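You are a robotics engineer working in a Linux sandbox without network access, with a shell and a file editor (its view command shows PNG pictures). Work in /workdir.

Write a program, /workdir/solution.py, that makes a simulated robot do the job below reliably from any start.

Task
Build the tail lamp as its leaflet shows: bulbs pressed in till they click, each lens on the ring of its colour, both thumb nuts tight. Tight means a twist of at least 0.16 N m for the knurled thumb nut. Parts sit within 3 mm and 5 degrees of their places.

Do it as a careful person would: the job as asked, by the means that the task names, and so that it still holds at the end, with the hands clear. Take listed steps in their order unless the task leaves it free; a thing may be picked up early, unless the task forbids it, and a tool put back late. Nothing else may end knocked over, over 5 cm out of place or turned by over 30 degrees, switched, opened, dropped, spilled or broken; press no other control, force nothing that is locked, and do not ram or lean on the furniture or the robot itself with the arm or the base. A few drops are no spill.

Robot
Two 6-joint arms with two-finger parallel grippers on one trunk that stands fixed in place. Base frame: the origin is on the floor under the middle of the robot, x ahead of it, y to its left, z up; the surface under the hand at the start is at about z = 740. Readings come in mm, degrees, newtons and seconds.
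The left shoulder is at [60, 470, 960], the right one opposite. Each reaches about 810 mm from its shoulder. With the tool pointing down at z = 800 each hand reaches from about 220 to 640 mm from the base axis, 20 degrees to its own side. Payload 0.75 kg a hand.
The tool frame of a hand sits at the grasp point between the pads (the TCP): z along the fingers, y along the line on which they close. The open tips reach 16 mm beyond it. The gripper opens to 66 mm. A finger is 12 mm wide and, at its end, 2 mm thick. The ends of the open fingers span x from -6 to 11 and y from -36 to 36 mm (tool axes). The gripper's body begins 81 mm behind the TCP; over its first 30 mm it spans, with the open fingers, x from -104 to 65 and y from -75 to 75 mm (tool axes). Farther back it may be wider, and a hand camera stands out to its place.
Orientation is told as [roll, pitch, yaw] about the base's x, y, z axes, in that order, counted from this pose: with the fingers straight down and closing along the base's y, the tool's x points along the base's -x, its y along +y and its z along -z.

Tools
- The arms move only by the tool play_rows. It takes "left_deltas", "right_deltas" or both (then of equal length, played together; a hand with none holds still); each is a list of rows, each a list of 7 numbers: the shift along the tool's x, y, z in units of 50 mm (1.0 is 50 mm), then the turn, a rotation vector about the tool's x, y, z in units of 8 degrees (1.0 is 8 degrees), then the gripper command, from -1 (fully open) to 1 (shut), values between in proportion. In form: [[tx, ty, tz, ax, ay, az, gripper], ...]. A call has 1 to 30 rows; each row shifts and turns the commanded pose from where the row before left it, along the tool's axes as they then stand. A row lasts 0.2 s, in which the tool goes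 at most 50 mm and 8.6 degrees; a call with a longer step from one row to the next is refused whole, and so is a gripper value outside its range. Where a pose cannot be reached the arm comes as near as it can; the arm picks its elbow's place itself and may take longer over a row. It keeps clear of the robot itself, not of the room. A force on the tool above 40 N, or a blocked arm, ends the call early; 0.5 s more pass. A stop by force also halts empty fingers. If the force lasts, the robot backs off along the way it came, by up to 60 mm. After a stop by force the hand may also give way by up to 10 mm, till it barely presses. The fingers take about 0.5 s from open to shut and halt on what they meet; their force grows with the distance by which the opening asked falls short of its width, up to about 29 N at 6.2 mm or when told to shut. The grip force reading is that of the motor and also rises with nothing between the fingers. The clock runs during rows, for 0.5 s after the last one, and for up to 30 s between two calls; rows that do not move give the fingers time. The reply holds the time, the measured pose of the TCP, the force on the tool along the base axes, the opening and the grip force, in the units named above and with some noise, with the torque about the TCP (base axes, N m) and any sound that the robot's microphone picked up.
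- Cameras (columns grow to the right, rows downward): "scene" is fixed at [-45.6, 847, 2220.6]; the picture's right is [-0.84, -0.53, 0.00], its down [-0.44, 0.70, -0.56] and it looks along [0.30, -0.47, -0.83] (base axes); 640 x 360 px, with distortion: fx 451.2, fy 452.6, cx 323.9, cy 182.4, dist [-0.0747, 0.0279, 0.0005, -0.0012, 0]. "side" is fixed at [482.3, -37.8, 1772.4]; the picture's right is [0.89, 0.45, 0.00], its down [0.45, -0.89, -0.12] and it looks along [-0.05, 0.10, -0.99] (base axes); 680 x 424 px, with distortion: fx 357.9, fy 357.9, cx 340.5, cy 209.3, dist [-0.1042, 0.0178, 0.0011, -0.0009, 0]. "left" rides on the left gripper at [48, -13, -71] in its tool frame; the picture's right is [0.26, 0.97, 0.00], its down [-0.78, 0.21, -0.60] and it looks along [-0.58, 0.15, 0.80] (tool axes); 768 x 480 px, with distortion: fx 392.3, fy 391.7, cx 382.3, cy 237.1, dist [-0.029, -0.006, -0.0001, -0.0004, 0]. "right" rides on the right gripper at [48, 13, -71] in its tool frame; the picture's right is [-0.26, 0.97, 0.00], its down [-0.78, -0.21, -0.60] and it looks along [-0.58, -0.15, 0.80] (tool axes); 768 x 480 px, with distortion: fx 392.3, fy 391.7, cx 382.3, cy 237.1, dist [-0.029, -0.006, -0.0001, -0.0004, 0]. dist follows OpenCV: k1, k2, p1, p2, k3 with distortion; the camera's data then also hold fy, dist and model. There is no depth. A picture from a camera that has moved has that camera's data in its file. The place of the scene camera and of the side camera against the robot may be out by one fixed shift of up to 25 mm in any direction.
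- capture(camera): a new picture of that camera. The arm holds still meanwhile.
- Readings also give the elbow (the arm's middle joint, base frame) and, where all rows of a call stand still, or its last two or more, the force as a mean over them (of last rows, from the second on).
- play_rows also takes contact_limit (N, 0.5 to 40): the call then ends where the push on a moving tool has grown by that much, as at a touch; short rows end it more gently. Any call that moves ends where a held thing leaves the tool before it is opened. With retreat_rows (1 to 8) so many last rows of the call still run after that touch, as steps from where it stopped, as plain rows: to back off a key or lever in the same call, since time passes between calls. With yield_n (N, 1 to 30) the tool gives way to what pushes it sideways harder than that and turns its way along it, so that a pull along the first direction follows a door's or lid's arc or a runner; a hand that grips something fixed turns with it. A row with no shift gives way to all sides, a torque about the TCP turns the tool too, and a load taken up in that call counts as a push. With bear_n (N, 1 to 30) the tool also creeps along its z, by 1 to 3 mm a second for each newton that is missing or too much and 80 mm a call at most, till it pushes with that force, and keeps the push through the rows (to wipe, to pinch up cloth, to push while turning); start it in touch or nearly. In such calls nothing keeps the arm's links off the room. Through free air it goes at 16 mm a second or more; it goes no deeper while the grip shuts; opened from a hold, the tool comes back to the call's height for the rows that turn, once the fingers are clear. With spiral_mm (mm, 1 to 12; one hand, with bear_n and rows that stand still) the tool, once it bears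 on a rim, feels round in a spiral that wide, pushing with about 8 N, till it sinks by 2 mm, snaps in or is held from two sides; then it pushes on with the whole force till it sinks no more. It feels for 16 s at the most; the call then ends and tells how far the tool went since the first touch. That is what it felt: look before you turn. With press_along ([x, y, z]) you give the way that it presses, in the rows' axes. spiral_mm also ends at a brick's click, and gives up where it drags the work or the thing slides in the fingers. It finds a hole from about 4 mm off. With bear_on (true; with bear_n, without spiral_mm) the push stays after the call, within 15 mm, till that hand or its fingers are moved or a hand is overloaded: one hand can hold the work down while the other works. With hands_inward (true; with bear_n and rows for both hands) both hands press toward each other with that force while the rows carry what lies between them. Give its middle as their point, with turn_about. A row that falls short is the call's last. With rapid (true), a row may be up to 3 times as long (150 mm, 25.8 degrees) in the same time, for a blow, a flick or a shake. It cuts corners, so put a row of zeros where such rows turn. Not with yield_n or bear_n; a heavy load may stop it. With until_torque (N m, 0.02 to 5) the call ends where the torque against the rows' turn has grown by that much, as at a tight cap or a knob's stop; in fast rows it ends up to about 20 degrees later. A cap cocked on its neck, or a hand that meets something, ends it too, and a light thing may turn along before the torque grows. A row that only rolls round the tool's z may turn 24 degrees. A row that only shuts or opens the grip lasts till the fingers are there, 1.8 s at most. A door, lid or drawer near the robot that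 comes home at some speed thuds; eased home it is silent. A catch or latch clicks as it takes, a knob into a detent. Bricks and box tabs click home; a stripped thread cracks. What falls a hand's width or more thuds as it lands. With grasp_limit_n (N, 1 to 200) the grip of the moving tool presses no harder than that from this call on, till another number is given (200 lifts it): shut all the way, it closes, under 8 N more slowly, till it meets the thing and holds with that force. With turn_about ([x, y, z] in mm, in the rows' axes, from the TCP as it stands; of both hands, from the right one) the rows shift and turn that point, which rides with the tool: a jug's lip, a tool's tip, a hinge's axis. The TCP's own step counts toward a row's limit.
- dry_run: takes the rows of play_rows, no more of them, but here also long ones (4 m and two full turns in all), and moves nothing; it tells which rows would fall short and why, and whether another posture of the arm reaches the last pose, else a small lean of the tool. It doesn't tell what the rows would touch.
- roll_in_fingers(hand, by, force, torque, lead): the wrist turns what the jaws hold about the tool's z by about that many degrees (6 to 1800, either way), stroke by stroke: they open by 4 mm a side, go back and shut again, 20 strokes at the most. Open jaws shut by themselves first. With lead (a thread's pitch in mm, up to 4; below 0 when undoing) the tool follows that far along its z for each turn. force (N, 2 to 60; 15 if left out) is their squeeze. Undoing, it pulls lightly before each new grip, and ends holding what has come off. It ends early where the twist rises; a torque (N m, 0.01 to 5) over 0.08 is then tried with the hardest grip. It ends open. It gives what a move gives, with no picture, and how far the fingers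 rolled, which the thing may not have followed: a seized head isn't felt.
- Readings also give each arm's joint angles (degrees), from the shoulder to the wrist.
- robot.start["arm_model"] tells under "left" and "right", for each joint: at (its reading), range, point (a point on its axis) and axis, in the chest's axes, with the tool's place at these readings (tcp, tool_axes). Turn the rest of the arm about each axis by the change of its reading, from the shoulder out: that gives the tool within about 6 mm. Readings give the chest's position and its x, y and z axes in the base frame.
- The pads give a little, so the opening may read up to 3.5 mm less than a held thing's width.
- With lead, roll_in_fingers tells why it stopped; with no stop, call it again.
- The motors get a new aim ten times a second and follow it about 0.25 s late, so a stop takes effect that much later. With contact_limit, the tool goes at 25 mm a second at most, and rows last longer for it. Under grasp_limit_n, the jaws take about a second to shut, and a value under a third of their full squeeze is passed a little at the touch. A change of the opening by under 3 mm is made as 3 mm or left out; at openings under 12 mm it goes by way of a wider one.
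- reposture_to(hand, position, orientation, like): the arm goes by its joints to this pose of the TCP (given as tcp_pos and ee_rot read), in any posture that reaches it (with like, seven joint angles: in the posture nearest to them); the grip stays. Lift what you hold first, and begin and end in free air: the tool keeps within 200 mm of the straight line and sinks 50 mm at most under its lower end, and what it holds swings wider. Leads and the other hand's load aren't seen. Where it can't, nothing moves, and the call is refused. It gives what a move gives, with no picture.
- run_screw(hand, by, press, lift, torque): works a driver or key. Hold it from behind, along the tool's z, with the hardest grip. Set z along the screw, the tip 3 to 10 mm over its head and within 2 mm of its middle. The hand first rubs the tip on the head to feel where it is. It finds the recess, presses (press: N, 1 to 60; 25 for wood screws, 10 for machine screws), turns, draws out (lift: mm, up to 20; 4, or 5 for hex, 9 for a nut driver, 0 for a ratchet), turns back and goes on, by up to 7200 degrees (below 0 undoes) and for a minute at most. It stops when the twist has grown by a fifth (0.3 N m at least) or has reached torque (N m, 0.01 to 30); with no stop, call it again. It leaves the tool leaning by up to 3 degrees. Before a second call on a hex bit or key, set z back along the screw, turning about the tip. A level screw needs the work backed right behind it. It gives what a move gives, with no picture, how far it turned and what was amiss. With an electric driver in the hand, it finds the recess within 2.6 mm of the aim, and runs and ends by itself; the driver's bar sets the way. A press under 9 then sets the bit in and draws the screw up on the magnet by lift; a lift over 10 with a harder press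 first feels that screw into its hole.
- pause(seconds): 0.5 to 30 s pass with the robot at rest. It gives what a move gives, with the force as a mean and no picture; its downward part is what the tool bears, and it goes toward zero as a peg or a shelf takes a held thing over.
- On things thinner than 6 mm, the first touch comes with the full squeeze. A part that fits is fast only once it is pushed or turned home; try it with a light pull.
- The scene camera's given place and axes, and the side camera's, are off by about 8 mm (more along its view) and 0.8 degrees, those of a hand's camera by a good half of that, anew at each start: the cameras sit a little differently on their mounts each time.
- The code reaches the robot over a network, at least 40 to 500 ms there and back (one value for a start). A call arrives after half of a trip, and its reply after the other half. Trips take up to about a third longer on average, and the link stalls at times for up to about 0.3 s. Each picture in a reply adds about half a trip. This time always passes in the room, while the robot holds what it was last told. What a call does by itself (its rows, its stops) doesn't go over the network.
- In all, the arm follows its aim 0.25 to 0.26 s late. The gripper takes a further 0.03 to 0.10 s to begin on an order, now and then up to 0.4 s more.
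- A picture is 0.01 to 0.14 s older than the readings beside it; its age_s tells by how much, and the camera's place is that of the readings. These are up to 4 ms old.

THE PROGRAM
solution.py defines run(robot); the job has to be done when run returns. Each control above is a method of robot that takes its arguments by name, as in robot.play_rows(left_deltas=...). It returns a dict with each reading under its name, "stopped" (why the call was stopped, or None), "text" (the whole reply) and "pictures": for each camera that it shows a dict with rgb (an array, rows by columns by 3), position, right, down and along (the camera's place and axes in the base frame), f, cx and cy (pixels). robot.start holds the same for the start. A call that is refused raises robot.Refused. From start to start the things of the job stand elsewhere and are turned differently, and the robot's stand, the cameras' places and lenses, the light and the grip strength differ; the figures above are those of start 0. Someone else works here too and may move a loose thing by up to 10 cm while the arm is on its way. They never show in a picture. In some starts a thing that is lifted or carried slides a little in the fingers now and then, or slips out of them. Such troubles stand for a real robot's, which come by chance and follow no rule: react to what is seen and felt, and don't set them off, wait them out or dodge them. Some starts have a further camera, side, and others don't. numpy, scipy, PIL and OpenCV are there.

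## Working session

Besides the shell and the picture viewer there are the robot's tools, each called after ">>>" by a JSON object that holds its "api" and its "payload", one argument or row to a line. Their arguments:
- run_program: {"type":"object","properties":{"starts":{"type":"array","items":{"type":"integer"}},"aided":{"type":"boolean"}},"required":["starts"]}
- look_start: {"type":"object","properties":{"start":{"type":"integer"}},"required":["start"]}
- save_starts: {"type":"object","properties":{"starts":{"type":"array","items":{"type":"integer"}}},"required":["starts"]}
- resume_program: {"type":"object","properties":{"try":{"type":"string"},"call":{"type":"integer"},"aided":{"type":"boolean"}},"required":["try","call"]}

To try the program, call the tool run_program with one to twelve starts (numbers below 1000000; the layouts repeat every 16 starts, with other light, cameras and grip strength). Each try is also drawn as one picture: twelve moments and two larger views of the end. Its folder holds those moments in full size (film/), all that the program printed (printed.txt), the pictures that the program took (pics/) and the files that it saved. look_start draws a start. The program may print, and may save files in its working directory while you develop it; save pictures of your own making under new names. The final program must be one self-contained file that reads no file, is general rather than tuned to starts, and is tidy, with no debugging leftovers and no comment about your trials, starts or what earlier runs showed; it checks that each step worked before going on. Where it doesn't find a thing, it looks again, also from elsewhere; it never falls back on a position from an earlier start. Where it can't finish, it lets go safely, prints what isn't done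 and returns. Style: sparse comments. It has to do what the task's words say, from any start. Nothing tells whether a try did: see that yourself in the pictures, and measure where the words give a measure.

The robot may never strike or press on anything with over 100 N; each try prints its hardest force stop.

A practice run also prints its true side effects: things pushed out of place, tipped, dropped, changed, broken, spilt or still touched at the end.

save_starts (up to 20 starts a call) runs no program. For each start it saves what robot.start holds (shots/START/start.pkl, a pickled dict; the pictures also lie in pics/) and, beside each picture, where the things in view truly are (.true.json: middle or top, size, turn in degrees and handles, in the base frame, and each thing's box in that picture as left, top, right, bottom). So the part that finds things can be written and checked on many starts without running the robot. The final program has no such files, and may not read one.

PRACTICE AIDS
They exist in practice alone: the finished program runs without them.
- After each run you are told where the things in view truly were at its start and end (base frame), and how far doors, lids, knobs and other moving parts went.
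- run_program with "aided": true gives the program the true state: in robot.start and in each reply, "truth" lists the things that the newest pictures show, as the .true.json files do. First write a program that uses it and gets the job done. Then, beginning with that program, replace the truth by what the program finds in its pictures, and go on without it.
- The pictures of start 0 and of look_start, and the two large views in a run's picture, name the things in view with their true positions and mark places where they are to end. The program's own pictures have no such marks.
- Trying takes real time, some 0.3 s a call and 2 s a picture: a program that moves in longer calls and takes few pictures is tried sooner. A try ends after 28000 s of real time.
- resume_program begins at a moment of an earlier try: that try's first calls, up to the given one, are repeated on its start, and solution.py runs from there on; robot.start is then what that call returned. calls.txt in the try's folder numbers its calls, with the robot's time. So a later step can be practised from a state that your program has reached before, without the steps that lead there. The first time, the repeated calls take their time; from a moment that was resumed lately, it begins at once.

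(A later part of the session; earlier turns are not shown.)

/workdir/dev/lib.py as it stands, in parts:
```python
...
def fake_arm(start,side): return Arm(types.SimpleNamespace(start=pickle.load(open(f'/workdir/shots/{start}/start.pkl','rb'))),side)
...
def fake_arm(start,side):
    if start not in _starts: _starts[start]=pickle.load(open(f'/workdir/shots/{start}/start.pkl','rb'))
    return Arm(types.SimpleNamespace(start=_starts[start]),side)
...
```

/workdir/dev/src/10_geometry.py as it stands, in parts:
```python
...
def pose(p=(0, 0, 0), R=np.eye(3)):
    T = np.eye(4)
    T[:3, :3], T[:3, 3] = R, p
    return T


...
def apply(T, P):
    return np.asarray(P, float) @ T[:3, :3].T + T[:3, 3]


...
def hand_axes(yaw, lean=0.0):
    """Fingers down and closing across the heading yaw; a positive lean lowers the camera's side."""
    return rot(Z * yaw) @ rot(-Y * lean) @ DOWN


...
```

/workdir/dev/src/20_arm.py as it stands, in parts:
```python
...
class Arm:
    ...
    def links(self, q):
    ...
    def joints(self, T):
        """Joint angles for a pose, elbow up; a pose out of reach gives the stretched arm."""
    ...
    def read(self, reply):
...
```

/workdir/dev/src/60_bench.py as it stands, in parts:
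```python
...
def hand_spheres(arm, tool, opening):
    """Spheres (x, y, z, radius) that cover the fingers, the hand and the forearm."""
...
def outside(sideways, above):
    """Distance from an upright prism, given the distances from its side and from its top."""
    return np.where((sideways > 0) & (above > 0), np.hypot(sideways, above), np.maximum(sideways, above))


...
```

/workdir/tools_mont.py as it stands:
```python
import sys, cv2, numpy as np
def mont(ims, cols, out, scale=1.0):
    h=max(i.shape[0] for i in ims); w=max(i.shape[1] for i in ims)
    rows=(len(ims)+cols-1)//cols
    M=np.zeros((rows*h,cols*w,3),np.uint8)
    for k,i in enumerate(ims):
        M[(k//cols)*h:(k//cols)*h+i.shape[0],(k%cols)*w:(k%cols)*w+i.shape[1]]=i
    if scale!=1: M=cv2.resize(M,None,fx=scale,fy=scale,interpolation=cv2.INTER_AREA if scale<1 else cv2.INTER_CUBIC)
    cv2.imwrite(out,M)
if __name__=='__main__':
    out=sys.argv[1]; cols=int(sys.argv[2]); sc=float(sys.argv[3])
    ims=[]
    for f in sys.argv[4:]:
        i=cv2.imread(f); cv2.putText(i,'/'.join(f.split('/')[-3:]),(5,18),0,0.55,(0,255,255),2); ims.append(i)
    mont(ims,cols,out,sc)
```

```bash
cd /workdir; cat dev/src/70_skills.py; cat dev/log.py dev/t2.py dev/t3.py dev/t5.py dev/lib.py dev/res.py dev/sim.py dev/v.py dev/build.py
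```

```text
PAD = 3.5
WALLS = {"reflector": (4, 20, 50), "lens": (12, 32, 55.4), "nut": (2.5, 14.5, 22), "bulb": (26, 42, 20)}


def upright_grasp(kind, base, yaw, lean):
    """The tool pose that holds a standing round part by its wall."""
    low, high, _ = WALLS[kind]
    R, a = hand_axes(yaw, lean), np.radians(lean)
    middle = (low + high) / 2
    return pose(base + middle * Z - R @ [PAD, 0, 16 - (middle - low - 6 * abs(np.sin(a))) / np.cos(a)], R)


def lying_grasp(bulb, station, turn, lean):
    """The tool pose that holds a lying bulb at that distance from its tip; with no turn the camera is over the dome."""
    R, a = hand_axes(heading(-bulb.pose[:3, 2]) + turn, lean), np.radians(lean)
    return pose(apply(bulb.pose, station * Z) - R @ [PAD, 0, 16 - (8 - 6 * abs(np.sin(a))) / np.cos(a)], R)


def backed(tool, distance):
    return tool @ pose(-distance * Z)


class Worker(Bench):
    """Taking, carrying and setting down."""

    def quality(self, arm, tools, opening, posts):
        """Above 0 where the arm reaches these poses well and touches nothing."""
        ease = min(arm.ease(tool) for tool in tools)
        if ease < 0:
            return ease - 10
        return min(ease / 2, min(self.room(arm, tool, opening, posts) for tool in tools) - 1, 6)

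    def best_grasp(self, arm, kind, base, lean, part=None):
        """The best way to hold an upright part there: to take that part, or else to set one down."""
        posts, options = self.obstacles(base, part), []
        opening = min(WALLS[kind][2] + (20 if part else 7), FULL_OPENING)
        for yaw in range(-80, 81, 16):
            tool = upright_grasp(kind, base, self.facing(arm, base) + yaw, lean)
            way = [tool] + [backed(tool, d) if part else shifted(tool, d * Z) for d in (20, 45, 100)]
            options.append((self.quality(arm, way, opening, posts) - abs(yaw) / 100, tool))
        return max(options, key=lambda option: option[0])

    def plan(self, part, base, arms):
        """Arm, grasp and pose at the base for moving an upright part, with the plan's quality first."""
        plans = []
        for arm, lean in itertools.product(arms, (0, 10, 20, 28, 35, 42)):
            taking, grasp = self.best_grasp(arm, part.kind, part.pose[:3, 3], lean, part)
            if taking > -8:
                setting, target = self.best_grasp(arm, part.kind, base, lean)
                plans.append((min(taking, setting) - lean / 25, arm, grasp, target))
        return max(plans, key=lambda plan: plan[0], default=(-99,))

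    def wedge_grasp(self, arm, bulb):
        posts, options = self.obstacles(bulb.spot, bulb), []
        for turn, lean in ((0, 0), (0, -12), (0, -24), (180, 0), (180, 12), (180, 24)):
            tool = lying_grasp(bulb, 0.5, turn, lean)
            quality = self.quality(arm, [backed(tool, d) for d in (0, 20, 45, 100)], 26, posts)
            options.append((quality - turn / 180 - abs(abs(lean) - 12) / 30, tool))
        return max(options, key=lambda option: option[0])

    def dome_grasp(self, arm, seat):
        """The best way to hold a bulb that stands in that seat."""
        posts, options = self.obstacles(seat[:3, 3]), []
        for yaw, lean in itertools.product((0, -15, 15), (20, 28, 35)):
            tool = upright_grasp("bulb", seat[:3, 3], heading(seat[:3, 0]) + yaw, lean)
            quality = self.quality(arm, [shifted(tool, d * Z) for d in (0, 20, 45, 100)], 27, posts)
            options.append((quality - abs(yaw) / 30 - lean / 25, tool))
        return max(options, key=lambda option: option[0])

    def meeting(self, giver, taker, held):
        """A bulb pose at which both hands hold it at ease and far from each other, and the taker's hold."""
        options = []
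        for turn, x, azimuth, slope, roll in itertools.product((0, 180), (330, 400), range(0, 360, 30), (30, 60, 90, 120), range(0, 360, 30)):
            bulb = pose([x, 0, TABLE + 220], rot(Z * azimuth) @ rot(Y * slope) @ rot(Z * roll))
            giving = bulb @ inverse(giver.held)
            if giving[2, 2] < 0.2 and giver.ease(giving) > 12:
                hold = held @ flat_pose([0, 0, 0], turn)
                taking = bulb @ inverse(hold)
                ease = min(giver.ease(giving), taker.ease(taking), taker.ease(backed(taking, 90)))
                options.append((min(ease, 25) - 8 * max(giving[2, 2], taking[2, 2]), bulb, hold))
        for _, bulb, hold in sorted(options, key=lambda option: -option[0]):
            spheres = [hand_spheres(arm, bulb @ inverse(T), 30)[-len(BODY) - 4:] for arm, T in ((giver, giver.held), (taker, hold))]
            apart = length(spheres[0][:, None, :3] - spheres[1][:, :3]) - spheres[0][:, 3:] - spheres[1][:, 3]
            if apart.min() > 15 and min(np.min(self.leaflets(s[:, :3]) - s[:, 3]) for s in spheres) > 30:
                print("   meeting", _, apart.min(), bulb[:3, 3], bulb[:3, 2])  #D
                return bulb, hold
        raise Trouble("there is no place to pass the bulb")

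    def pass_over(self, giver, taker, held):
        bulb, held = self.meeting(giver, taker, held)
        self.travel(giver, bulb @ inverse(giver.held))
        self.look_at_load(giver)
        taker.opening, part = 36, giver.load
        part.pose = giver.carried
        self.travel(taker, backed(part.pose @ inverse(held), 110))
        taker.look()  #D
        giver.look()  #D
        for distance in (45, 0):
            taker.move(backed(part.pose @ inverse(held), distance), speed=15)
            found, share = fit_shape(taker.look(), part.shape, part.pose, part.pose @ pose(21 * Z), [3, 3, 3, 1, 1, 0.01], (5, 4, 3, 2, 1.2, 0.8))
            print("   seen", round(share, 2), untwist(inverse(part.pose) @ found), "error", taker.error(backed(part.pose @ inverse(held), distance), [PAD, 0, 5]))  #D
            part.pose = found
        giver.look()  #D
        taker.settle(part.pose @ inverse(held), [PAD, 0, 5], side=0.8, up=0.8)
        held = inverse(taker.tool) @ part.pose
        taker.set_opening(0)
        print("   width", taker.width, taker.force)  #D
        taker.load, taker.held = part, shifted(held, -apply(held, 30 * Z)[1] * Y)
        giver.load = None
        giver.set_opening(26)
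        giver.move(backed(giver.tool, 70))
        self.park(giver)

    def spot_again(self, view, part):
        """Corrects a part's pose from a close view; returns how far it moved."""
        hue = hues(view, self.frame)
        options = [judge(view, hue, part.kind, part.pose)]
        if options[0].edges < 0.75:
            options.append(judge(view, hue, part.kind, shifted(part.pose, slide(view, part.shape, part.pose, 12))))
        seen = max(options, key=lambda option: option.edges)
        print("   spot", part, round(seen.score, 2), round(seen.edges, 2), seen.spot - part.spot)  #D
        if seen.edges < 0.55:
            self.parts.remove(part)
            self.note(view)
            raise Trouble(f"the {part} is not where it was")
        shift, part.pose = seen.pose @ inverse(part.pose), seen.pose
        return shift

    def take(self, arm, part, grasp, width):
        arm.opening = min(width + 20, FULL_OPENING)
        self.travel(arm, backed(grasp, (TABLE + 92 - grasp[2, 3]) / -grasp[2, 2]))
        grasp = self.spot_again(arm.look(), part) @ grasp
        arm.move(backed(grasp, 22 + 1.2 * part.shape.middle[2] * (part.kind != "bulb")))
        grasp = self.spot_again(arm.look(), part) @ grasp
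        arm.move(grasp, speed=12)
        arm.settle(grasp, [PAD, 0, 10], side=1.0, up=1.0, turn=2.0)
        print("   grasp error", arm.error(grasp, [PAD, 0, 10]))  #D
        held = inverse(arm.tool) @ part.pose
        arm.set_opening(0)
        print("   width", arm.width, arm.force)  #D
        self.parts.remove(part)
        arm.load, arm.held = part, shifted(held, -apply(held, part.shape.middle)[1] * Y)
        arm.move(shifted(grasp, (TABLE + 78 - part.pose[2, 3]) * Z), speed=20)
        if not -4.5 < arm.width - width < 2:
            raise Trouble(f"the {part} was not gripped")

    def look_at_load(self, arm):
        """Measures how the load sits in the fingers, and hides it in the view."""
        view, shape = arm.look(), arm.load.shape
        found, share = fit_shape(view, shape, view.tool @ arm.held, view.tool @ pose([PAD, 0, 5]),
                                 [3, 1, 3, 1, 5, 1], (4, 3, 2, 1.2, 0.8, 0.5))
        print("   in hand", round(share, 2), untwist(inverse(arm.held) @ inverse(view.tool) @ found))  #D
        arm.held = inverse(view.tool) @ found
        view.clear &= 1 - cv2.dilate(shape.mask(view, found), np.ones((9, 9), np.uint8))
        view.e_fit = found  #D
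        return view

    def locate_lamp(self, view, reaches=(4, 3, 2, 1.2, 0.8)):
        found, share = fit_shape(view, self.lamp, self.housing, self.housing, [4, 4, 0.7, 0.1, 0.1, 1.5], reaches)
        print("   lamp", round(share, 2), untwist(inverse(self.housing) @ found))  #D
        self.housing = flat_pose([*found[:2, 3], TABLE], heading(found[:3, 0]))
        return share

    def set_down(self, arm, target, seat):
        """Lowers the load onto a seat of the housing and lets go."""
        kind, R = arm.load.kind, target[:3, :3]
        self.travel(arm, arm.viewpoint(apply(self.housing, seat), 220, R, (382, 60)))
        self.locate_lamp(self.look_at_load(arm))

        def goal(height):
            return pose(apply(self.housing, seat) + height * Z - R @ arm.held[:3, 3], R)
        arm.move(goal(60))
        self.locate_lamp(self.look_at_load(arm))
        arm.move(goal(20), speed=15)
        self.locate_lamp(self.look_at_load(arm))
        arm.settle(goal(16), arm.held[:3, 3])
        print("   entry", arm.error(goal(16), arm.held[:3, 3]), arm.force)  #D
        for h in (11, 6, 1, -3):
            arm.move(goal(h), speed=4)
            print("   down", h, apply(inverse(self.housing), arm.carried[:3, 3]) - seat, arm.force)  #D
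        self.look_at_load(arm)
        arm.set_opening(min(arm.width + 9, FULL_OPENING))
        self.lamp.members.append((arm.load.shape, pose(seat)))
        arm.load = None
        arm.move(backed(goal(0), 60), backed(goal(0), 110))
        self.locate_lamp(arm.look())


import pickle as _pk, time as _tm, traceback as _tb, sys as _sys
np.set_printoptions(precision=2, suppress=True, linewidth=220)
LOG = []; CHECK = []
STATE = {"clock": 0, "calls": 0, "bench": None, "truth": None}
class Proxy:
    def __init__(self, robot):
        self._r = robot; self.start = robot.start; self.Refused = robot.Refused
    def __getattr__(self, name):
        f = getattr(self._r, name)
        def call(**kw):
            r = f(**kw)
            STATE["calls"] += 1; STATE["clock"] = r.get("clock", STATE["clock"]); STATE["last"] = r
            if r.get("stopped"): print(f"   [{STATE['calls']}] {name} stopped: {r['stopped']}")
            extra = [l for l in r.get("text", "").split("\n") if any(w in l.lower() for w in ("sound", "click", "thud", "heard", "crack"))]
            if extra: print(f"   [{STATE['calls']}] heard: {extra}")
            return r
        return call
def _name(shape): return next(k for k, v in SHAPES.items() if v is shape)
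def snapshot(b):
    part = lambda p: p and (p.kind, p.pose, p.score, p.colour)
    return dict(calls=STATE["calls"], frame=b.frame, housing=b.housing, bare=np.packbits(b.bare), parts=[part(p) for p in b.parts],
                members=[(_name(s), T) for s, T in b.lamp.members], extra={k: v for k, v in b.__dict__.items() if k in ("colours", "done")},
                arms={a.side: dict(bias=a.bias.copy(), mount=a.mount, shoulder=a.shoulder, opening=a.opening, aim=a.aim, held=a.held, load=part(a.load), reading=a.reading, width=a.width) for a in b.arms})
def restore(b, S):
    b.frame, b.housing = S["frame"], S["housing"]; b.bare = np.unpackbits(S["bare"])[:b.bare.size].reshape(b.bare.shape) > 0
    b.parts = [Part(*p) for p in S["parts"]]; b.lamp.members = [(SHAPES[k], T) for k, T in S["members"]]; b.__dict__.update(S["extra"])
    for a in b.arms:
        a.__dict__.update(S["arms"][a.side]); a.load = a.load and Part(*a.load)
def checkpoint(name):
    S = snapshot(STATE["bench"]); CHECK.append((name, _pk.dumps(S))); print("== checkpoint", name, "call", STATE["calls"], "view", len(LOG), "clock", STATE["clock"])
_look = Arm.look
def look(self):
    v = _look(self); r = STATE["last"]; b = STATE["bench"]
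    f = _sys._getframe(1); tag = []
    while f and len(tag) < 5:
        if f.f_code.co_name != "look_from": tag.append(f.f_code.co_name)
        f = f.f_back
    v.index = len(LOG)
    LOG.append(dict(call=STATE["calls"], side=self.side, tag=tag, bias=self.bias.copy(), width=self.width, truth=r.get("truth"),
                    housing=b.housing.copy(), state=_pk.dumps(snapshot(b)), note=STATE.get("note"), mount=self.mount))
    if STATE.get("verbose"): print(f"  view {v.index} c{STATE['calls']} {self.side[0]} {' '.join(tag[:2])}")
    return v
Arm.look = look
def logged(robot, job):
    t = _tm.time(); real = _sys.stdout; _sys.stdout = open('out.txt', 'w', buffering=1)
    try:
        job(Proxy(robot))
    except Exception:
        _tb.print_exc(file=_sys.stdout)
    b = STATE["bench"]
    _pk.dump(dict(views=LOG, checks=CHECK, joints=JOINTS, bias={a.side: a.bias for a in b.arms} if b else None, housing=b.frame if b else None,
                  truth=robot.start.get("truth")), open("log.pkl", "wb"))
    _sys.stdout.close(); _sys.stdout = real; print("".join(open("out.txt").readlines()[-2:])[-300:], end="")
    print("calls", STATE["calls"], "pictures", len(LOG), "clock", STATE["clock"], "real", round(_tm.time() - t), "cpu", round(_tm.process_time()))
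JOINTS = []
_play = Arm.play
def play(self, rows, **o):
    ok = _play(self, rows, **o); f = _sys._getframe(1)
    JOINTS.append((STATE["calls"], self.side, f.f_code.co_name, f.f_back.f_code.co_name, len(rows), self.joints(self.aim), self.joints(self.reading), self.force, self.torque, self.width))
    return ok
Arm.play = play
def resumed(robot, cls):
    import base64, zlib
    S = _pk.loads(zlib.decompress(base64.b64decode(RESUME))); st = dict(robot.start)
    pic = dict(position=[0, 0, 0], right=[1, 0, 0], down=[0, 1, 0], along=[0, 0, 1])
    st.update({"arm_model": {s: {"point": [0, [0, 0, 0]]} for s in ("left", "right")}, "chest position": [0, 0, 0], "pictures": {"left": pic, "right": pic}})
    for s in ("left", "right"):
        for k, v in (("_ee_rot", [0, 0, 0]), ("_tcp_pos", [400, 0, 900]), ("_force", [0, 0, 0]), ("_ft_torque", [0, 0, 0]), ("_width", 66)): st.setdefault(s + k, v)
    robot.start = st; b = STATE["bench"] = cls(robot); restore(b, S); STATE["calls"] = S["calls"]; STATE["verbose"] = True
    return b
def job(robot):
    b = STATE["bench"] = Worker(robot)
    b.park(b.right)
    for a in b.arms:
        b.calibrate(a, a is b.right); print(a.bias)
        if a is b.left: print('bezel', b.find_bezel(a).score)
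        print('views', len(list(b.sweep(a, b.side_of(a)))))
        b.park(a)
    for p in b.parts: print(p, round(p.score, 2), p.spot)
    checkpoint('surveyed'); STATE['verbose'] = True
    for y in SOCKETS[::-1]:
        seat = np.array([0, y, 16.0])
        plans = [(b.plan(p, apply(b.housing, seat), b.arms), p) for p in b.parts if p.kind == 'reflector']
        plan, p = max(plans, key=lambda x: x[0][0]); print('plan', [round(x[0][0], 1) for x in plans])
        if plan[0] < -2: continue
        _, a, grasp, target = plan; print(a.side, 'lean', angle(grasp[:3, 2], -Z))
        b.park(b.other(a)); b.take(a, p, grasp, 50); b.set_down(a, target, seat)
    for a in b.arms: b.park(a)
    checkpoint('reflectors')
def run(robot): logged(robot, job)
def job(robot):
    b = resumed(robot, Worker)
    for y in SOCKETS[::-1]:
        seat = b.housing @ pose([0, y, 18])
        plans = []
        for taker in b.arms:
            q, target = b.dome_grasp(taker, seat)
            for p in b.parts:
                if p.kind == 'bulb':
                    g, grasp = b.wedge_grasp(b.other(taker), p); plans.append((min(q, g), taker, p, grasp, target))
        print('plans', [round(float(x[0]), 1) for x in plans])
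        q, taker, p, grasp, target = max(plans, key=lambda x: x[0]); giver = b.other(taker)
        if q < -1: continue
        b.park(taker); b.take(giver, p, grasp, 5.6)
        b.pass_over(giver, taker, inverse(target) @ seat)
        arm = taker; checkpoint(f'passed{y:.0f}')
        b.travel(arm, shifted(target, 75 * Z)); b.locate_lamp(b.look_at_load(arm))
        flip = 0 if (target @ arm.held)[:3, 0] @ seat[:3, 0] > 0 else 180
        goal = lambda h: b.housing @ flat_pose([0, y, 18 + h], flip) @ inverse(arm.held)
        arm.move(goal(30)); b.locate_lamp(b.look_at_load(arm))
        arm.move(goal(17), speed=10); b.locate_lamp(b.look_at_load(arm))
        for h in (15, 12.5, 10, 7):
            arm.settle(goal(h), arm.held[:3, 3], side=0.4, up=1.2, tries=6)
            print('   at', h, apply(inverse(b.housing), arm.carried[:3, 3]) - [0, y, 18], arm.force)
        b.look_at_load(arm)
        for h in range(2, -40, -5):
            arm.move(goal(h), speed=3) if h == 2 else arm.play(arm.rows([shifted(arm.aim, -2.5 * Z), shifted(arm.aim, -5 * Z)]) + arm.still(2))
            print('   push', h, apply(inverse(b.housing), arm.carried[:3, 3]) - [0, y, 18], arm.force, arm.width)
            if 'click' in STATE['last']['text'] or arm.force[2] > 30: print(STATE['last']['text'], {k: v for k, v in STATE['last'].items() if 'left' not in k and 'right' not in k and k not in ('text', 'truth')}); break
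        b.look_at_load(arm)
        arm.move(goal(0), speed=5); arm.set_opening(30); arm.load = None; b.lamp.members.append((p.shape, pose([0, y, 18])))
        arm.move(backed(goal(0), 60), backed(goal(0), 110)); b.locate_lamp(arm.look())
    for a in b.arms: b.park(a)
    checkpoint('bulbs')
def run(robot): logged(robot, job)
def job(robot):
    import re
    b = STATE["bench"] = Worker(robot); out = []
    b.park(b.right); b.park(b.left)
    a = b.right
    for y, z, yaw, lean in itertools.product((-20, -200, -420), (755, 850, 960), (-60, 0, 60, 120, 180), (-20, 0, 30)):
        aim = a.aim; T = pose([400, y, z], hand_axes(yaw, lean))
        if a.ease(T) < 0: continue
        step = untwist(inverse(aim) @ T); rows = [[*(step[:3] / 50).tolist(), *(step[3:] / 8).tolist(), -1]]
        rows += [[*(T[:3, :3].T @ [-9, 0, 0] / 50).tolist(), 0, 0, 0, -1]] * 29
        t = robot.dry_run(right_deltas=rows)['text']; out.append((y, z, yaw, lean, t)); print(y, z, yaw, lean, t[:150])
    _pk.dump(out, open('dry.pkl', 'wb'))
def run(robot): logged(robot, job)
import glob,pickle,sys,types,time
sys.path.insert(0,'/workdir'); sys.path.insert(0,'/workdir/dev')
for f in sorted(glob.glob('/workdir/dev/src/*.py')): exec(compile(open(f).read(),f,'exec'))
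from tools_mont import mont
np.set_printoptions(precision=2,suppress=True,linewidth=200)
def fake_arm(start,side): return Arm(types.SimpleNamespace(start=pickle.load(open(f'/workdir/shots/{start}/start.pkl','rb'))),side)
def old_view(arm,e):
    arm.reading=camera_pose(e['pic'])@inverse(arm.mount); arm.width=e['r'][arm.side+'_width']; v=View(e['pic'],arm); v.raw=e['pic']['rgb']; return v
def canvas(v,s=1,box=None):
    im=v.raw[:,:,::-1] if hasattr(v,'raw') else v.rgb[:,:,::-1].astype(np.uint8)
    box=box or (0,0,*v.size); x0,y0,x1,y1=box
    M=np.array([[s,0,(0.5-x0)*s-.5],[0,s,(0.5-y0)*s-.5]]); return cv2.warpAffine(im,M,(int((x1-x0)*s),int((y1-y0)*s)),flags=cv2.INTER_CUBIC),M
def dots(c,uv,col=(0,255,0),r=6):
    im,M=c
    for u in np.reshape(uv,(-1,2))@M[:,:2].T+M[:,2]:
        if np.abs(u).max()<3000: cv2.circle(im,tuple(np.round(u*8).astype(int)),r,col,-1,cv2.LINE_AA,3)
    return c
def label(c,t): cv2.putText(c[0],str(t),(4,16),0,0.5,(0,255,255),1,cv2.LINE_AA); return c
def around(v,P,half):
    u=v.project(P).round().astype(int); return (u[0]-half,u[1]-half,u[0]+half,u[1]+half)
import json,os
class Run:
    def __init__(self,name):
        self.dir=glob.glob(f'/workdir/runs/{name}*')[0] if not name.startswith('/') else name; self.name=os.path.basename(self.dir)
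        self.start=int(self.name.split('start')[1]); D=pickle.load(open(self.dir+'/log.pkl','rb')); self.__dict__.update(D)
        self.files=[f for f in sorted(glob.glob(self.dir+'/pics/*.json'),key=lambda f:int(os.path.basename(f).split('_')[0])) if not os.path.basename(f).startswith('000') and 'true' not in f and ('left' in f or 'right' in f)]
    def find(self,*tags): return [i for i,e in enumerate(self.views) if all(t in e['tag'] for t in tags)]
    def view(self,i,final=False):
        e=self.views[i]; p=json.load(open(self.files[i])); p['rgb']=cv2.imread(self.files[i][:-4]+'png')[:,:,::-1].copy()
        a=fake_arm(0,e['side']); a.mount=e['mount']; a.bias=self.bias[e['side']] if final else e['bias']; a.reading=camera_pose(p)@inverse(a.mount); a.width=e['width']
        v=View(p,a); v.raw=p['rgb']; v.e=e; v.index=i; return v
    def to_true(self):
        h=[t for t in self.truth if 'housing' in t['name']][0]
        return flat_pose([*h['centre'][:2],740],h['yaw']+90)@flat_pose([5,0,0])@inverse(self.housing)
_starts={}
def fake_arm(start,side):
    if start not in _starts: _starts[start]=pickle.load(open(f'/workdir/shots/{start}/start.pkl','rb'))
    return Arm(types.SimpleNamespace(start=_starts[start]),side)
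def state_of(r,i):
    return pickle.loads(r.views[i]['state'])
def bench_at(r,i):
    g={}; src=open('/workdir/dev/log.py').read(); src=src[src.index('def restore'):src.index('def checkpoint')]; exec(src,globals())
    fake_arm(0,'left'); b=[c for c in globals().values() if isinstance(c,type) and issubclass(c,Bench)][-1](types.SimpleNamespace(start=_starts[0])); restore(b,state_of(r,i)); return b
def fit_pic(v,shape,T,s=2,half=None,col=(0,255,0),c=None):
    c=c or canvas(v,s,around(v,apply(T,getattr(shape,'middle',0*Z)),half) if half else None); P,n=shape.edges(v,T); uv=v.project(apply(T,P)); return dots(c,uv[v.sees(uv)],col,7)
# usage: res.py run checkpoint-name|view-index -> writes tmp/resume.py
import sys,pickle,glob,base64,zlib
d=glob.glob(f'/workdir/runs/{sys.argv[1]}')[0]; D=pickle.load(open(d+'/log.pkl','rb'))
blob=D['views'][int(sys.argv[2])]['state'] if sys.argv[2].isdigit() else dict(D['checks'])[sys.argv[2]]
open('/workdir/tmp/resume.py','w').write(f'RESUME = {base64.b64encode(zlib.compress(blob))!r}\n'); print('resume',d,'call',pickle.loads(blob)['calls'])
# offline smoke test: planning on a synthetic bench
exec(open('/workdir/dev/lib.py').read())
A=pickle.load(open('/workdir/tmp/all.pkl','rb'))
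def bench(k):
    if 0 not in _starts: fake_arm(0,'left')
    b=Worker(types.SimpleNamespace(start=_starts[0])); L=A[k]
    h=[t for t in L if 'housing' in t['name']][0]; b.frame=b.housing=flat_pose([*h['centre'][:2],740],h['yaw']+90)@flat_pose([5,0,0])
    for t in L:
        n=t['name']; c=[*t['centre'][:2],740]
        if 'bulb' in n: b.parts.append(Part('bulb',flat_pose(c,t['yaw']+180)@LYING,1))
        elif 'bezel' in n: b.parts.append(Part('bezel',flat_pose([*c[:2],748],t['yaw']+90),1))
        elif 'thumb' in n: b.parts.append(Part('nut',pose(c),1))
        elif 'lens' in n: b.parts.append(Part('lens',pose(c),1,n.split()[0]))
        elif 'reflector' in n: b.parts.append(Part('reflector',pose(c),1))
    x,y,_=np.moveaxis(apply(inverse(b.frame),table_grid(b.frame,CELL)),-1,0); b.bare=(x>-225)&(y<395)
    for a in b.arms: a.reading=b.rest(a); a.resync()
    return b
# usage: v.py run cols scale idx|tag ...
exec(open('/workdir/dev/lib.py').read())
r=Run(sys.argv[1]); idx=[]
for a in sys.argv[4:]:
    if ':' in a: lo,hi=a.split(':'); idx+=list(range(len(r.views)))[int(lo) if lo else None:int(hi) if hi else None]
    elif a.lstrip('-').isdigit(): idx.append(int(a)%len(r.views))
    else: idx+=r.find(*a.split(','))
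ims=[]
for i in idx:
    im=cv2.imread(r.files[i][:-4]+'png')[::-1,::-1].copy(); e=r.views[i]
    cv2.putText(im,f"{i} c{e['call']} {e['side'][0]} {' '.join(e['tag'][:2])} {e['note'] or ''}",(5,22),0,0.75,(0,255,255),2); ims.append(im)
mont(ims,int(sys.argv[2]),'/workdir/tmp/a.png',float(sys.argv[3]))
import sys,glob,re
src=''.join(open(f).read() for f in sorted(glob.glob('/workdir/dev/src/*.py')))
if len(sys.argv)==1: src=''.join(l for l in src.splitlines(True) if not l.rstrip().endswith('#D'))
for f in sys.argv[1:]: src+='\n'+open(f).read()
open('/workdir/solution.py','w').write(src.rstrip()+'\n')
```

```bash
cd /workdir; ls; ls runs | tail -30; python - <<'E'
import pickle,re
D=pickle.load(open('runs/011_start9/dry.pkl','rb'))
print(len(D))
for d in D[:4]: print(d)
E
```

```text
dev
pics
runs
shots
solution.py
start0
tmp
tools_mont.py
002_start0
003_start13
004_start13
004_start9
005_start4
005_start9
006_start1
006_start12
006_start4
006_start6
007_start10
007_start16
007_start18
007_start19
007_start21
007_start23
007_start24
007_start25
007_start27
007_start29
007_start30
007_start31
008_start0
008_start10
008_start9
009_start9
010_start13
010_start4
010_start9
011_start9
111
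(-20, 755, -60, -20, "right hand would fall short: row 20, 21, 22, 23, 24, 25, 26, 27, 28, 29, 30 (row 20: the arm would meet the robot's body; short by 3.0 mm and 0.0 degrees; no clear posture reaches the last pose from here)")
(-20, 755, -60, 0, "right hand would fall short: row 19, 20, 21, 22, 23, 24, 25, 26, 27, 28, 29, 30 (row 19: the arm would meet the robot's body; short by 8.0 mm and 0.0 degrees; no clear posture reaches the last pose from here)")
(-20, 755, 0, 0, "right hand would fall short: row 20, 21, 22, 23, 24, 25, 26, 27, 28, 29, 30 (row 20: the arm would meet the robot's body; short by 3.0 mm and 0.0 degrees; no clear posture reaches the last pose from here)")
(-20, 755, 0, 30, "right hand would fall short: row 16, 17, 18, 19, 20, 21, 22, 23, 24, 25, 26, 27, 28, 29, 30 (row 16: the arm would meet the robot's body; short by 7.0 mm and 0.0 degrees; no clear posture reaches the last pose from here)")
```

View /workdir/start0/pics/000_side.png

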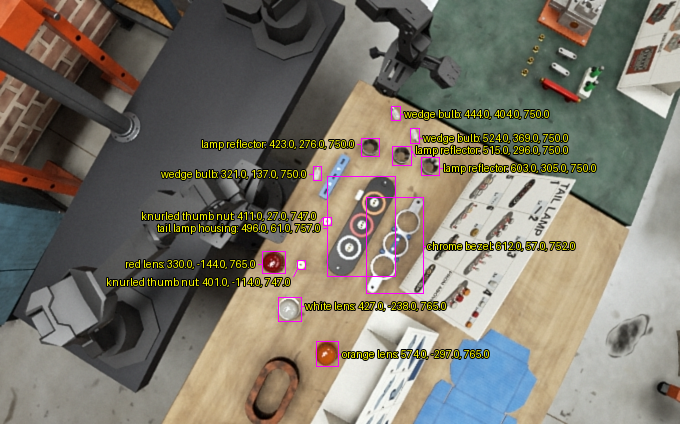

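```bash
cd /workdir; cat > dev/k1.py <<'E'
exec(open('/workdir/dev/lib.py').read())
import re
D=pickle.load(open('runs/011_start9/dry.pkl','rb'))
a=fake_arm(9,'right'); print(a.shoulder)
rows=[]
for y,z,yaw,lean,t in D:
    m=re.search(r"\(row (\d+): ([^;]*); short by ([\d.]+) mm and ([\d.]+)",t)
    if not m: print(y,z,yaw,lean,t[:90]); continue
    k=int(m[1]); x=400-9*(k-1)+float(m[3])
    T=pose([x,y,z],hand_axes(yaw,lean)); el,wr,_=a.links(a.joints(T))
    print(y,z,yaw,lean,'x',round(x),m[2][-14:],m[4],'wrist',wr.round(),'cam',apply(T,[48,13,-71]).round(),'tail',apply(T,[-104,0,-96]).round(), 'q',a.joints(T).round())
E
python dev/k1.py
```

```text
[  60. -470.  960.]
-20 755 -60 -20 x 232 e robot's body 0.0 wrist [266. -79. 943.] cam [233.   5. 838.] tail [ 297. -133.  810.] q [ 62.  38.  98.  29.  37. 100.]
-20 755 -60 0 x 246 e robot's body 0.0 wrist [246. -20. 955.] cam [233.  28. 826.] tail [ 298. -110.  851.] q [ 68.  43.  84.   0.  52. 128.]
-20 755 0 0 x 232 e robot's body 0.0 wrist [232. -20. 955.] cam [184.  -7. 826.] tail [336. -20. 851.] q [69. 42. 86.  0. 52. 69.]
-20 755 0 30 x 272 e robot's body 0.0 wrist [172. -20. 928.] cam [195.  -7. 792.] tail [314. -20. 890.] q [ 76.  43.  91. -42.  46. 106.]
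-20 755 60 0 x 246 e robot's body 0.0 wrist [246. -20. 955.] cam [211. -55. 826.] tail [298.  70. 851.] q [68. 43. 84.  0. 52.  8.]
-20 755 60 30 x 270 e robot's body 0.0 wrist [ 220. -106.  928.] cam [220. -80. 792.] tail [291.  16. 890.] q [ 66.  35. 109. -27.   7.  33.]
-20 755 120 0 x 247 e robot's body 0.0 wrist [247. -20. 955.] cam [260. -68. 826.] tail [195.  70. 851.] q [ 67.  43.  84.   0.  53. -53.]
-20 755 120 30 x 228 e robot's body 0.0 wrist [ 278. -106.  928.] cam [255. -93. 792.] tail [207.  16. 890.] q [  59.   38.  102.   50.   35. -102.]
-20 755 180 -20 x 321 e robot's body 0.0 wrist [253. -20. 943.] cam [342. -33. 838.] tail [190. -20. 810.] q [ 67.  45.  83. -26.  46. -96.]
-20 755 180 0 x 201 e robot's body 0.0 wrist [201. -20. 955.] cam [249. -33. 826.] tail [ 97. -20. 851.] q [  73.   41.   89.    0.   50. -107.]
-20 850 -60 -20 every row is in reach
-20 850 -60 0 every row is in reach
-20 850 0 0 every row is in reach
-20 850 0 30 x 172 e robot's body 0.0 wrist [  72.  -20. 1023.] cam [ 95.  -7. 887.] tail [214. -20. 985.] q [ 88.  30.  94. -35.  60. 107.]
-20 850 60 0 every row is in reach
-20 850 60 30 x 203 e robot's body 0.0 wrist [ 153. -106. 1023.] cam [153. -80. 887.] tail [224.  16. 985.] q [ 76.  19. 113. -23.  20.  35.]
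-20 850 120 -20 every row is in reach
-20 850 120 0 every row is in reach
-20 850 120 30 every row is in reach
-20 850 180 -20 every row is in reach
-20 850 180 0 every row is in reach
-20 960 -60 -20 every row is in reach
-20 960 -60 0 every row is in reach
-20 960 0 0 every row is in reach
-20 960 0 30 every row is in reach
-20 960 60 0 every row is in reach
-20 960 60 30 every row is in reach
-20 960 120 0 every row is in reach
-20 960 120 30 every row is in reach
-20 960 180 -20 every row is in reach
-20 960 180 0 every row is in reach
-200 755 -60 -20 x 233 e robot's body 0.0 wrist [ 267. -259.  943.] cam [ 234. -175.  838.] tail [ 298. -313.  810.] q [ 46.  22. 133.  46.  27.  63.]
-200 755 -60 0 x 247 e robot's body 0.0 wrist [ 247. -200.  955.] cam [ 234. -152.  826.] tail [ 299. -290.  851.] q [ 55.  23. 126.   0.  31. 115.]
-200 755 -60 30 x 270 e robot's body 0.0 wrist [ 220. -114.  928.] cam [ 243. -127.  792.] tail [ 291. -236.  890.] q [ 66.  34. 111. -29.  57. 146.]
-200 755 0 -20 x 184 e robot's body 0.0 wrist [ 252. -200.  943.] cam [ 163. -187.  838.] tail [ 315. -200.  810.] q [ 55.  26. 125.  24.  44.  35.]
-200 755 0 0 x 234 e robot's body 0.0 wrist [ 234. -200.  955.] cam [ 186. -187.  826.] tail [ 338. -200.  851.] q [ 57.  23. 127.   0.  30.  57.]
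-200 755 0 30 x 272 e robot's body 0.0 wrist [ 172. -200.  928.] cam [ 195. -187.  792.] tail [ 314. -200.  890.] q [ 67.  25. 133. -73.  29. 135.]
-200 755 60 -20 x 232 e robot's body 0.0 wrist [ 266. -141.  943.] cam [ 210. -212.  838.] tail [297. -87. 810.] q [ 58.  32. 111.  -1.  57.  -1.]
-200 755 60 0 x 246 e robot's body 0.0 wrist [ 246. -200.  955.] cam [ 211. -235.  826.] tail [ 298. -110.  851.] q [ 55.  23. 126.   0.  31.  -5.]
-200 755 120 -20 x 264 e robot's body 0.0 wrist [ 230. -141.  943.] cam [ 263. -225.  838.] tail [199. -87. 810.] q [ 63.  30. 116. -23.  48. -40.]
-200 755 120 0 x 249 e robot's body 0.0 wrist [ 249. -200.  955.] cam [ 262. -248.  826.] tail [ 197. -110.  851.] q [ 55.  23. 125.   0.  31. -65.]
-200 755 120 30 x 228 e robot's body 0.0 wrist [ 278. -286.  928.] cam [ 255. -273.  792.] tail [ 207. -164.  890.] q [  40.   24.  135.   65.   33. -140.]
-200 755 180 -20 x 323 e robot's body 0.0 wrist [ 255. -200.  943.] cam [ 344. -213.  838.] tail [ 192. -200.  810.] q [ 54.  26. 125. -44.  24. -86.]
-200 755 180 0 x 201 e robot's body 0.0 wrist [ 201. -200.  955.] cam [ 249. -213.  826.] tail [  97. -200.  851.] q [  62.   21.  131.    0.   28. -118.]
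-200 755 180 30 x 180 e robot's body 0.0 wrist [ 280. -200.  928.] cam [ 257. -213.  792.] tail [ 138. -200.  890.] q [  51.   30.  121.   29.   53. -152.]
-200 850 -60 -20 every row is in reach
-200 850 -60 0 x 160 e robot's body 0.0 wrist [ 160. -200. 1050.] cam [ 147. -152.  921.] tail [ 212. -290.  946.] q [ 70.   2. 132.   0.  46. 130.]
-200 850 -60 30 x 205 e robot's body 0.0 wrist [ 155. -114. 1023.] cam [ 178. -127.  887.] tail [ 226. -236.  985.] q [ 75.  18. 115. -22.  71. 147.]
-200 850 0 -20 x 161 e robot's body 0.0 wrist [ 229. -200. 1038.] cam [ 140. -187.  933.] tail [ 292. -200.  905.] q [ 58.   9. 126.  20.  58.  45.]
-200 850 0 0 x 161 e robot's body 0.0 wrist [ 161. -200. 1050.] cam [ 113. -187.  921.] tail [ 265. -200.  946.] q [ 69.   2. 131.   0.  46.  69.]
-200 850 0 30 x 174 e robot's body 0.0 wrist [  74. -200. 1023.] cam [  97. -187.  887.] tail [ 216. -200.  985.] q [ 87.   4. 137. -43.  47. 120.]
-200 850 60 -20 every row is in reach
-200 850 60 0 every row is in reach
-200 850 60 30 x 204 e robot's body 0.0 wrist [ 154. -286. 1023.] cam [ 154. -260.  887.] tail [ 225. -164.  985.] q [ 63.  -6. 150. -13.   7.  15.]
-200 850 120 -20 x 184 e robot's body 0.0 wrist [ 150. -141. 1038.] cam [ 183. -225.  933.] tail [119. -87. 905.] q [ 75.  12. 121. -16.  63. -36.]
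-200 850 120 0 every row is in reach
-200 850 120 30 x 204 e robot's body 0.0 wrist [ 254. -286. 1023.] cam [ 231. -273.  887.] tail [ 183. -164.  985.] q [  43.    3.  137.   47.   42. -113.]
-200 850 180 -20 every row is in reach
-200 850 180 0 every row is in reach
-200 850 180 30 x 176 e robot's body 0.0 wrist [ 276. -200. 1023.] cam [ 253. -213.  887.] tail [ 134. -200.  985.] q [  51.   15.  120.   25.   67. -143.]
-200 960 -60 -20 every row is in reach
-200 960 -60 0 every row is in reach
-200 960 -60 30 every row is in reach
-200 960 0 -20 every row is in reach
-200 960 0 0 every row is in reach
-200 960 0 30 every row is in reach
-200 960 60 -20 every row is in reach
-200 960 60 0 every row is in reach
-200 960 60 30 every row is in reach
-200 960 120 -20 every row is in reach
-200 960 120 0 every row is in reach
-200 960 120 30 every row is in reach
-200 960 180 -20 every row is in reach
-200 960 180 0 every row is in reach
-200 960 180 30 every row is in reach
-420 755 -60 -20 x 233 e robot's body 0.0 wrist [ 267. -479.  943.] cam [ 234. -395.  838.] tail [ 298. -533.  810.] q [ -3.  15. 151.  36.  30.  24.]
-420 755 -60 0 x 247 e robot's body 0.0 wrist [ 247. -420.  955.] cam [ 234. -372.  826.] tail [ 299. -510.  851.] q [ 15.  11. 154.   0.  15.  75.]
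-420 755 -60 30 x 270 e robot's body 0.0 wrist [ 220. -334.  928.] cam [ 243. -347.  792.] tail [ 291. -456.  890.] q [ 40.  19. 150. -63.  33. 161.]
-420 755 0 -20 x 190 e robot's body 0.0 wrist [ 258. -420.  943.] cam [ 169. -407.  838.] tail [ 321. -420.  810.] q [ 14.  15. 152.   9.  33.   6.]
-420 755 0 0 x 236 e robot's body 0.0 wrist [ 236. -420.  955.] cam [ 188. -407.  826.] tail [ 340. -420.  851.] q [ 16.  10. 156.   0.  14.  16.]
-420 755 60 -20 x 234 e robot's body 0.0 wrist [ 268. -361.  943.] cam [ 212. -432.  838.] tail [ 299. -307.  810.] q [ 28.  17. 145. -18.  36. -16.]
-420 755 60 0 x 246 e robot's body 0.0 wrist [ 246. -420.  955.] cam [ 211. -455.  826.] tail [ 298. -330.  851.] q [ 15.  11. 154.   0.  15. -45.]
-420 755 60 30 x 271 e robot's body 0.0 wrist [ 221. -506.  928.] cam [ 221. -480.  792.] tail [ 292. -384.  890.] q [ -13.   18.  159.  102.   29. -174.]
-420 755 120 -20 x 265 e robot's body 0.0 wrist [ 231. -361.  943.] cam [ 264. -445.  838.] tail [ 200. -307.  810.] q [ 33.  15. 152. -56.  24. -34.]
-420 755 120 0 x 248 e robot's body 0.0 wrist [ 248. -420.  955.] cam [ 261. -468.  826.] tail [ 196. -330.  851.] q [  15.   11.  154.    0.   16. -105.]
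-420 755 120 30 x 228 e robot's body 0.0 wrist [ 278. -506.  928.] cam [ 255. -493.  792.] tail [ 207. -384.  890.] q [ -10.   20.  148.   38.   39. -165.]
-420 850 -60 -20 x 211 e robot's body 0.0 wrist [ 245. -479. 1038.] cam [ 212. -395.  933.] tail [ 276. -533.  905.] q [ -3. -13. 153.  21.  54.  43.]
-420 850 -60 0 x 217 e robot's body 0.0 wrist [ 217. -420. 1050.] cam [ 204. -372.  921.] tail [ 269. -510.  946.] q [ 18. -20. 155.   0.  45.  78.]
-420 850 -60 30 x 227 e robot's body 0.0 wrist [ 177. -334. 1023.] cam [ 200. -347.  887.] tail [ 248. -456.  985.] q [ 49. -11. 155. -36.  53. 136.]
-420 850 0 -20 x 181 e robot's body 0.0 wrist [ 249. -420. 1038.] cam [ 160. -407.  933.] tail [ 312. -420.  905.] q [ 15. -11. 151.   6.  60.  11.]
-420 850 0 0 x 184 e robot's body 0.0 wrist [ 184. -420. 1050.] cam [ 136. -407.  921.] tail [ 288. -420.  946.] q [ 22. -28. 160.   0.  47.  22.]
-420 850 60 -20 x 204 e robot's body 0.0 wrist [ 238. -361. 1038.] cam [ 182. -432.  933.] tail [ 269. -307.  905.] q [ 31.  -9. 148. -11.  59. -21.]
-420 850 60 0 x 208 e robot's body 0.0 wrist [ 208. -420. 1050.] cam [ 173. -455.  921.] tail [ 260. -330.  946.] q [ 19. -22. 157.   0.  45. -41.]
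-420 850 60 30 x 237 e robot's body 0.0 wrist [ 187. -506. 1023.] cam [ 187. -480.  887.] tail [ 258. -384.  985.] q [ -16.  -21.  163.   49.   40. -115.]
-420 850 120 -20 x 225 e robot's body 0.0 wrist [ 191. -361. 1038.] cam [ 224. -445.  933.] tail [ 160. -307.  905.] q [ 40. -16. 155. -27.  48. -61.]
-420 850 120 0 x 218 e robot's body 0.0 wrist [ 218. -420. 1050.] cam [ 231. -468.  921.] tail [ 166. -330.  946.] q [  18.  -20.  155.    0.   45. -102.]
-420 850 120 30 x 209 e robot's body 0.0 wrist [ 259. -506. 1023.] cam [ 236. -493.  887.] tail [ 188. -384.  985.] q [ -10.   -7.  150.   26.   60. -149.]
-420 850 180 -20 x 278 e robot's body 0.0 wrist [ 210. -420. 1038.] cam [ 299. -433.  933.] tail [ 147. -420.  905.] q [  18.  -19.  158.  -16.   23. -148.]
-420 960 -60 -20 every row is in reach
-420 960 -60 0 every row is in reach
-420 960 -60 30 x 153 e robot's body 0.0 wrist [ 103. -334. 1133.] cam [ 126. -347.  997.] tail [ 174. -456. 1095.] q [ 72. -39. 148. -22.  92. 136.]
-420 960 0 -20 every row is in reach
-420 960 0 0 every row is in reach
-420 960 0 30 x 168 e robot's body 0.0 wrist [  68. -420. 1133.] cam [  91. -407.  997.] tail [ 210. -420. 1095.] q [ 81. -66. 157. -30.  85.  82.]
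-420 960 60 -20 every row is in reach
-420 960 60 0 every row is in reach
-420 960 60 30 x 169 e robot's body 0.0 wrist [ 119. -506. 1133.] cam [ 119. -480.  997.] tail [ 190. -384. 1095.] q [-32. -60. 155.  30.  86. -94.]
-420 960 120 -20 x 147 e robot's body 0.0 wrist [ 113. -361. 1148.] cam [ 146. -445. 1043.] tail [  82. -307. 1015.] q [ 64. -45. 148. -16.  89. -54.]
-420 960 120 0 every row is in reach
-420 960 120 30 every row is in reach
-420 960 180 -20 x 145 e robot's body 0.0 wrist [  77. -420. 1148.] cam [ 166. -433. 1043.] tail [  14. -420. 1015.] q [  72.  -65.  154.  -19.   85. -108.]
```

```bash
cd /workdir; cat > dev/k2.py <<'E'
exec(open('/workdir/dev/lib.py').read())
import re
from scipy.optimize import least_squares
D=pickle.load(open('runs/011_start9/dry.pkl','rb'))
a=fake_arm(9,'right'); S=[];F=[];K=[]
for y,z,yaw,lean,t in D:
    m=re.search(r"\(row (\d+): ([^;]*); short by ([\d.]+) mm and ([\d.]+)",t)
    if y==-420 and z>800: continue
    if not m: F.append(hand_spheres(a,pose([139,y,z],hand_axes(yaw,lean)),66)[:-4]); continue
    if y==-200 and z>800: continue
    k=int(m[1]); x=400-9*(k-1)+float(m[3]); K.append((y,z,yaw,lean,x))
    S.append(hand_spheres(a,pose([x,y,z],hand_axes(yaw,lean)),66)[:-4])
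def d(s,p): return np.min(outside(s[:,0]-p[0],s[:,2]-p[1])-s[:,3])
for p0 in ([150,800],[170,830],[120,780]):
    r=least_squares(lambda p:[d(s,p)-p[2] for s in S],[*p0,5]); print(r.x,np.abs(r.fun).max())
p=r.x
for k,s in zip(K,S): print(np.round(k),round(d(s,p),1))
print([round(d(s,p)) for s in F])
E
python dev/k2.py
```

```text
[164.5  821.31   9.14] 15.496649603913172
[171.96 830.6    0.22] 16.953184536338618
[169.64 826.72   3.29] 16.206425792888947
[-20. 755. -60. -20. 232.] -0.2
[-20. 755. -60.   0. 246.] 2.2
[-20. 755.   0.   0. 232.] -6.3
[-20. 755.   0.  30. 272.] -11.2
[-20. 755.  60.   0. 246.] 2.2
[-20. 755.  60.  30. 270.] 7.4
[-20. 755. 120.   0. 247.] 10.2
[-20. 755. 120.  30. 228.] 5.6
[-20. 755. 180. -20. 321.] 17.5
[-20. 755. 180.   0. 201.] 6.3
[-20. 850.   0.  30. 172.] 5.1
[-20. 850.  60.  30. 203.] 5.5
[-200.  755.  -60.  -20.  233.] 0.8
[-200.  755.  -60.    0.  247.] 3.2
[-200.  755.  -60.   30.  270.] 7.4
[-200.  755.    0.  -20.  184.] -0.6
[-200.  755.    0.    0.  234.] -4.9
[-200.  755.    0.   30.  272.] -11.2
[-200.  755.   60.  -20.  232.] -0.2
[-200.  755.   60.    0.  246.] 2.2
[-200.  755.  120.  -20.  264.] -0.6
[-200.  755.  120.    0.  249.] 12.1
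[-200.  755.  120.   30.  228.] 5.6
[-200.  755.  180.  -20.  323.] 19.5
[-200.  755.  180.    0.  201.] 6.3
[-200.  755.  180.   30.  180.] 0.2
[-420.  755.  -60.  -20.  233.] 0.8
[-420.  755.  -60.    0.  247.] 3.2
[-420.  755.  -60.   30.  270.] 7.4
[-420.  755.    0.  -20.  190.] -0.1
[-420.  755.    0.    0.  236.] -3.5
[-420.  755.   60.  -20.  234.] 1.8
[-420.  755.   60.    0.  246.] 2.2
[-420.  755.   60.   30.  271.] 8.3
[-420.  755.  120.  -20.  265.] 0.4
[-420.  755.  120.    0.  248.] 11.2
[-420.  755.  120.   30.  228.] 5.6
[7, 7, 7, 7, 7, 7, 5, 7, 7, 117, 117, 117, 115, 117, 115, 117, 115, 117, 117, 7, 7, 7, 7, 7, 7, 117, 117, 115, 117, 117, 115, 117, 117, 115, 117, 117, 115, 117, 117, 115]
```

```bash
cd /workdir; cat > dev/k2.py <<'E'
exec(open('/workdir/dev/lib.py').read())
import re
from scipy.optimize import least_squares
D=pickle.load(open('runs/011_start9/dry.pkl','rb'))
a=fake_arm(9,'right'); S=[];F=[];K=[]
for y,z,yaw,lean,t in D:
    m=re.search(r"\(row (\d+): ([^;]*); short by ([\d.]+) mm and ([\d.]+)",t)
    if y==-420 and z>800: continue
    if not m: F.append(pose([139,y,z],hand_axes(yaw,lean))); continue
    if y==-200 and z>800: continue
    k=int(m[1]); x=400-9*(k-1)+float(m[3]); K.append((y,z,yaw,lean,x))
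    S.append(pose([x,y,z],hand_axes(yaw,lean)))
def sph(p): return np.array([[p[2],p[3],p[4],p[5]],[p[2],-p[3],p[4],p[5]],[p[6],0,p[7],p[8]],[p[9],0,p[10],p[11]],[0,33,p[12],p[13]],[0,-33,p[12],p[13]]])
def d(T,p):
    s=sph(p); P=apply(T,s[:,:3]); return np.min(outside(P[:,0]-p[0],P[:,2]-p[1])-s[:,3])
p0=np.array([165,820,5,50,-60,30,48,-80,25,-88,-97,35,0,15.])
r=least_squares(lambda p:np.r_[[d(s,p) for s in S],[min(d(s,p),0) for s in F],(p-p0)*0.05],p0); print(r.x.round(),np.abs(r.fun).max())
p=r.x.round()
print([round(d(s,p)) for s in S])
print([round(d(s,p)) for s in F])
E
python dev/k2.py
python - <<'E'
import pickle,numpy as np
A=pickle.load(open('/workdir/tmp/all.pkl','rb'))
for k in range(16):
    L=A[k]; P=[(round(t['centre'][0]),round(t['centre'][1]),t['name'].split()[-1]) for t in L if any(w in t['name'] for w in ('bulb','lens','thumb','reflector')) and t['centre'][0]<310]
    h=[t for t in L if 'housing' in t['name']][0]
    print(k,np.round(h['centre'][:2]),round(h['yaw']+90),P)
E
```

```text
[ 171.  841.   -2.   87.  -88.    2.   49.  -89.   14.  -92. -112.   26.   -0.    9.] 1.977914067394856
[0, 0, -2, 0, 0, 1, 0, 1, -1, 0, 0, 1, 1, 1, 1, 0, 0, 0, 0, 0, 0, 1, 1, 1, 0, 0, 1, 1, 1, 1, 2, 2, 0, 2, 1, 0, 1]
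[0, 0, 0, 0, 0, 0, 0, 0, 0, 110, 110, 110, 110, 110, 110, 110, 110, 110, 110, 0, 0, 0, 0, 0, 0, 110, 110, 110, 110, 110, 110, 110, 110, 110, 110, 110, 110, 110, 110, 110]
0 [496.  61.] -2 []
1 [477. -10.] 4 []
2 [407.   1.] -4 [(292, -206, 'lens'), (309, -351, 'lens'), (268, -61, 'bulb'), (247, 15, 'bulb'), (221, -336, 'nut')]
3 [450.  29.] -10 [(276, -224, 'bulb'), (289, -135, 'nut')]
4 [482. -51.] 0 [(296, -15, 'nut')]
5 [419. 106.] 4 [(306, 334, 'reflector'), (260, 100, 'bulb'), (236, 440, 'bulb')]
6 [491. 126.] 0 []
7 [415.  25.] 8 [(274, 45, 'reflector'), (228, 348, 'reflector'), (295, -131, 'lens'), (254, -58, 'nut')]
8 [422. -55.] -1 [(260, 202, 'reflector'), (260, -211, 'lens'), (301, -86, 'bulb')]
9 [399.  -6.] 1 [(268, 192, 'reflector'), (242, -181, 'bulb'), (255, 284, 'bulb'), (305, -70, 'nut'), (238, -18, 'nut')]
10 [434.  15.] 1 [(308, 381, 'reflector')]
11 [411.  54.] -6 [(285, 376, 'reflector'), (284, -109, 'lens'), (228, -29, 'nut')]
12 [ 465. -107.] -3 [(305, -376, 'nut')]
13 [392. 103.] 6 [(260, 329, 'reflector'), (217, 410, 'bulb'), (273, -176, 'nut'), (274, 78, 'nut')]
14 [446.  65.] -4 [(275, -224, 'lens'), (301, -67, 'nut')]
15 [408. -24.] -3 [(296, -303, 'lens'), (261, 145, 'bulb'), (290, 295, 'bulb'), (285, -60, 'nut')]
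```

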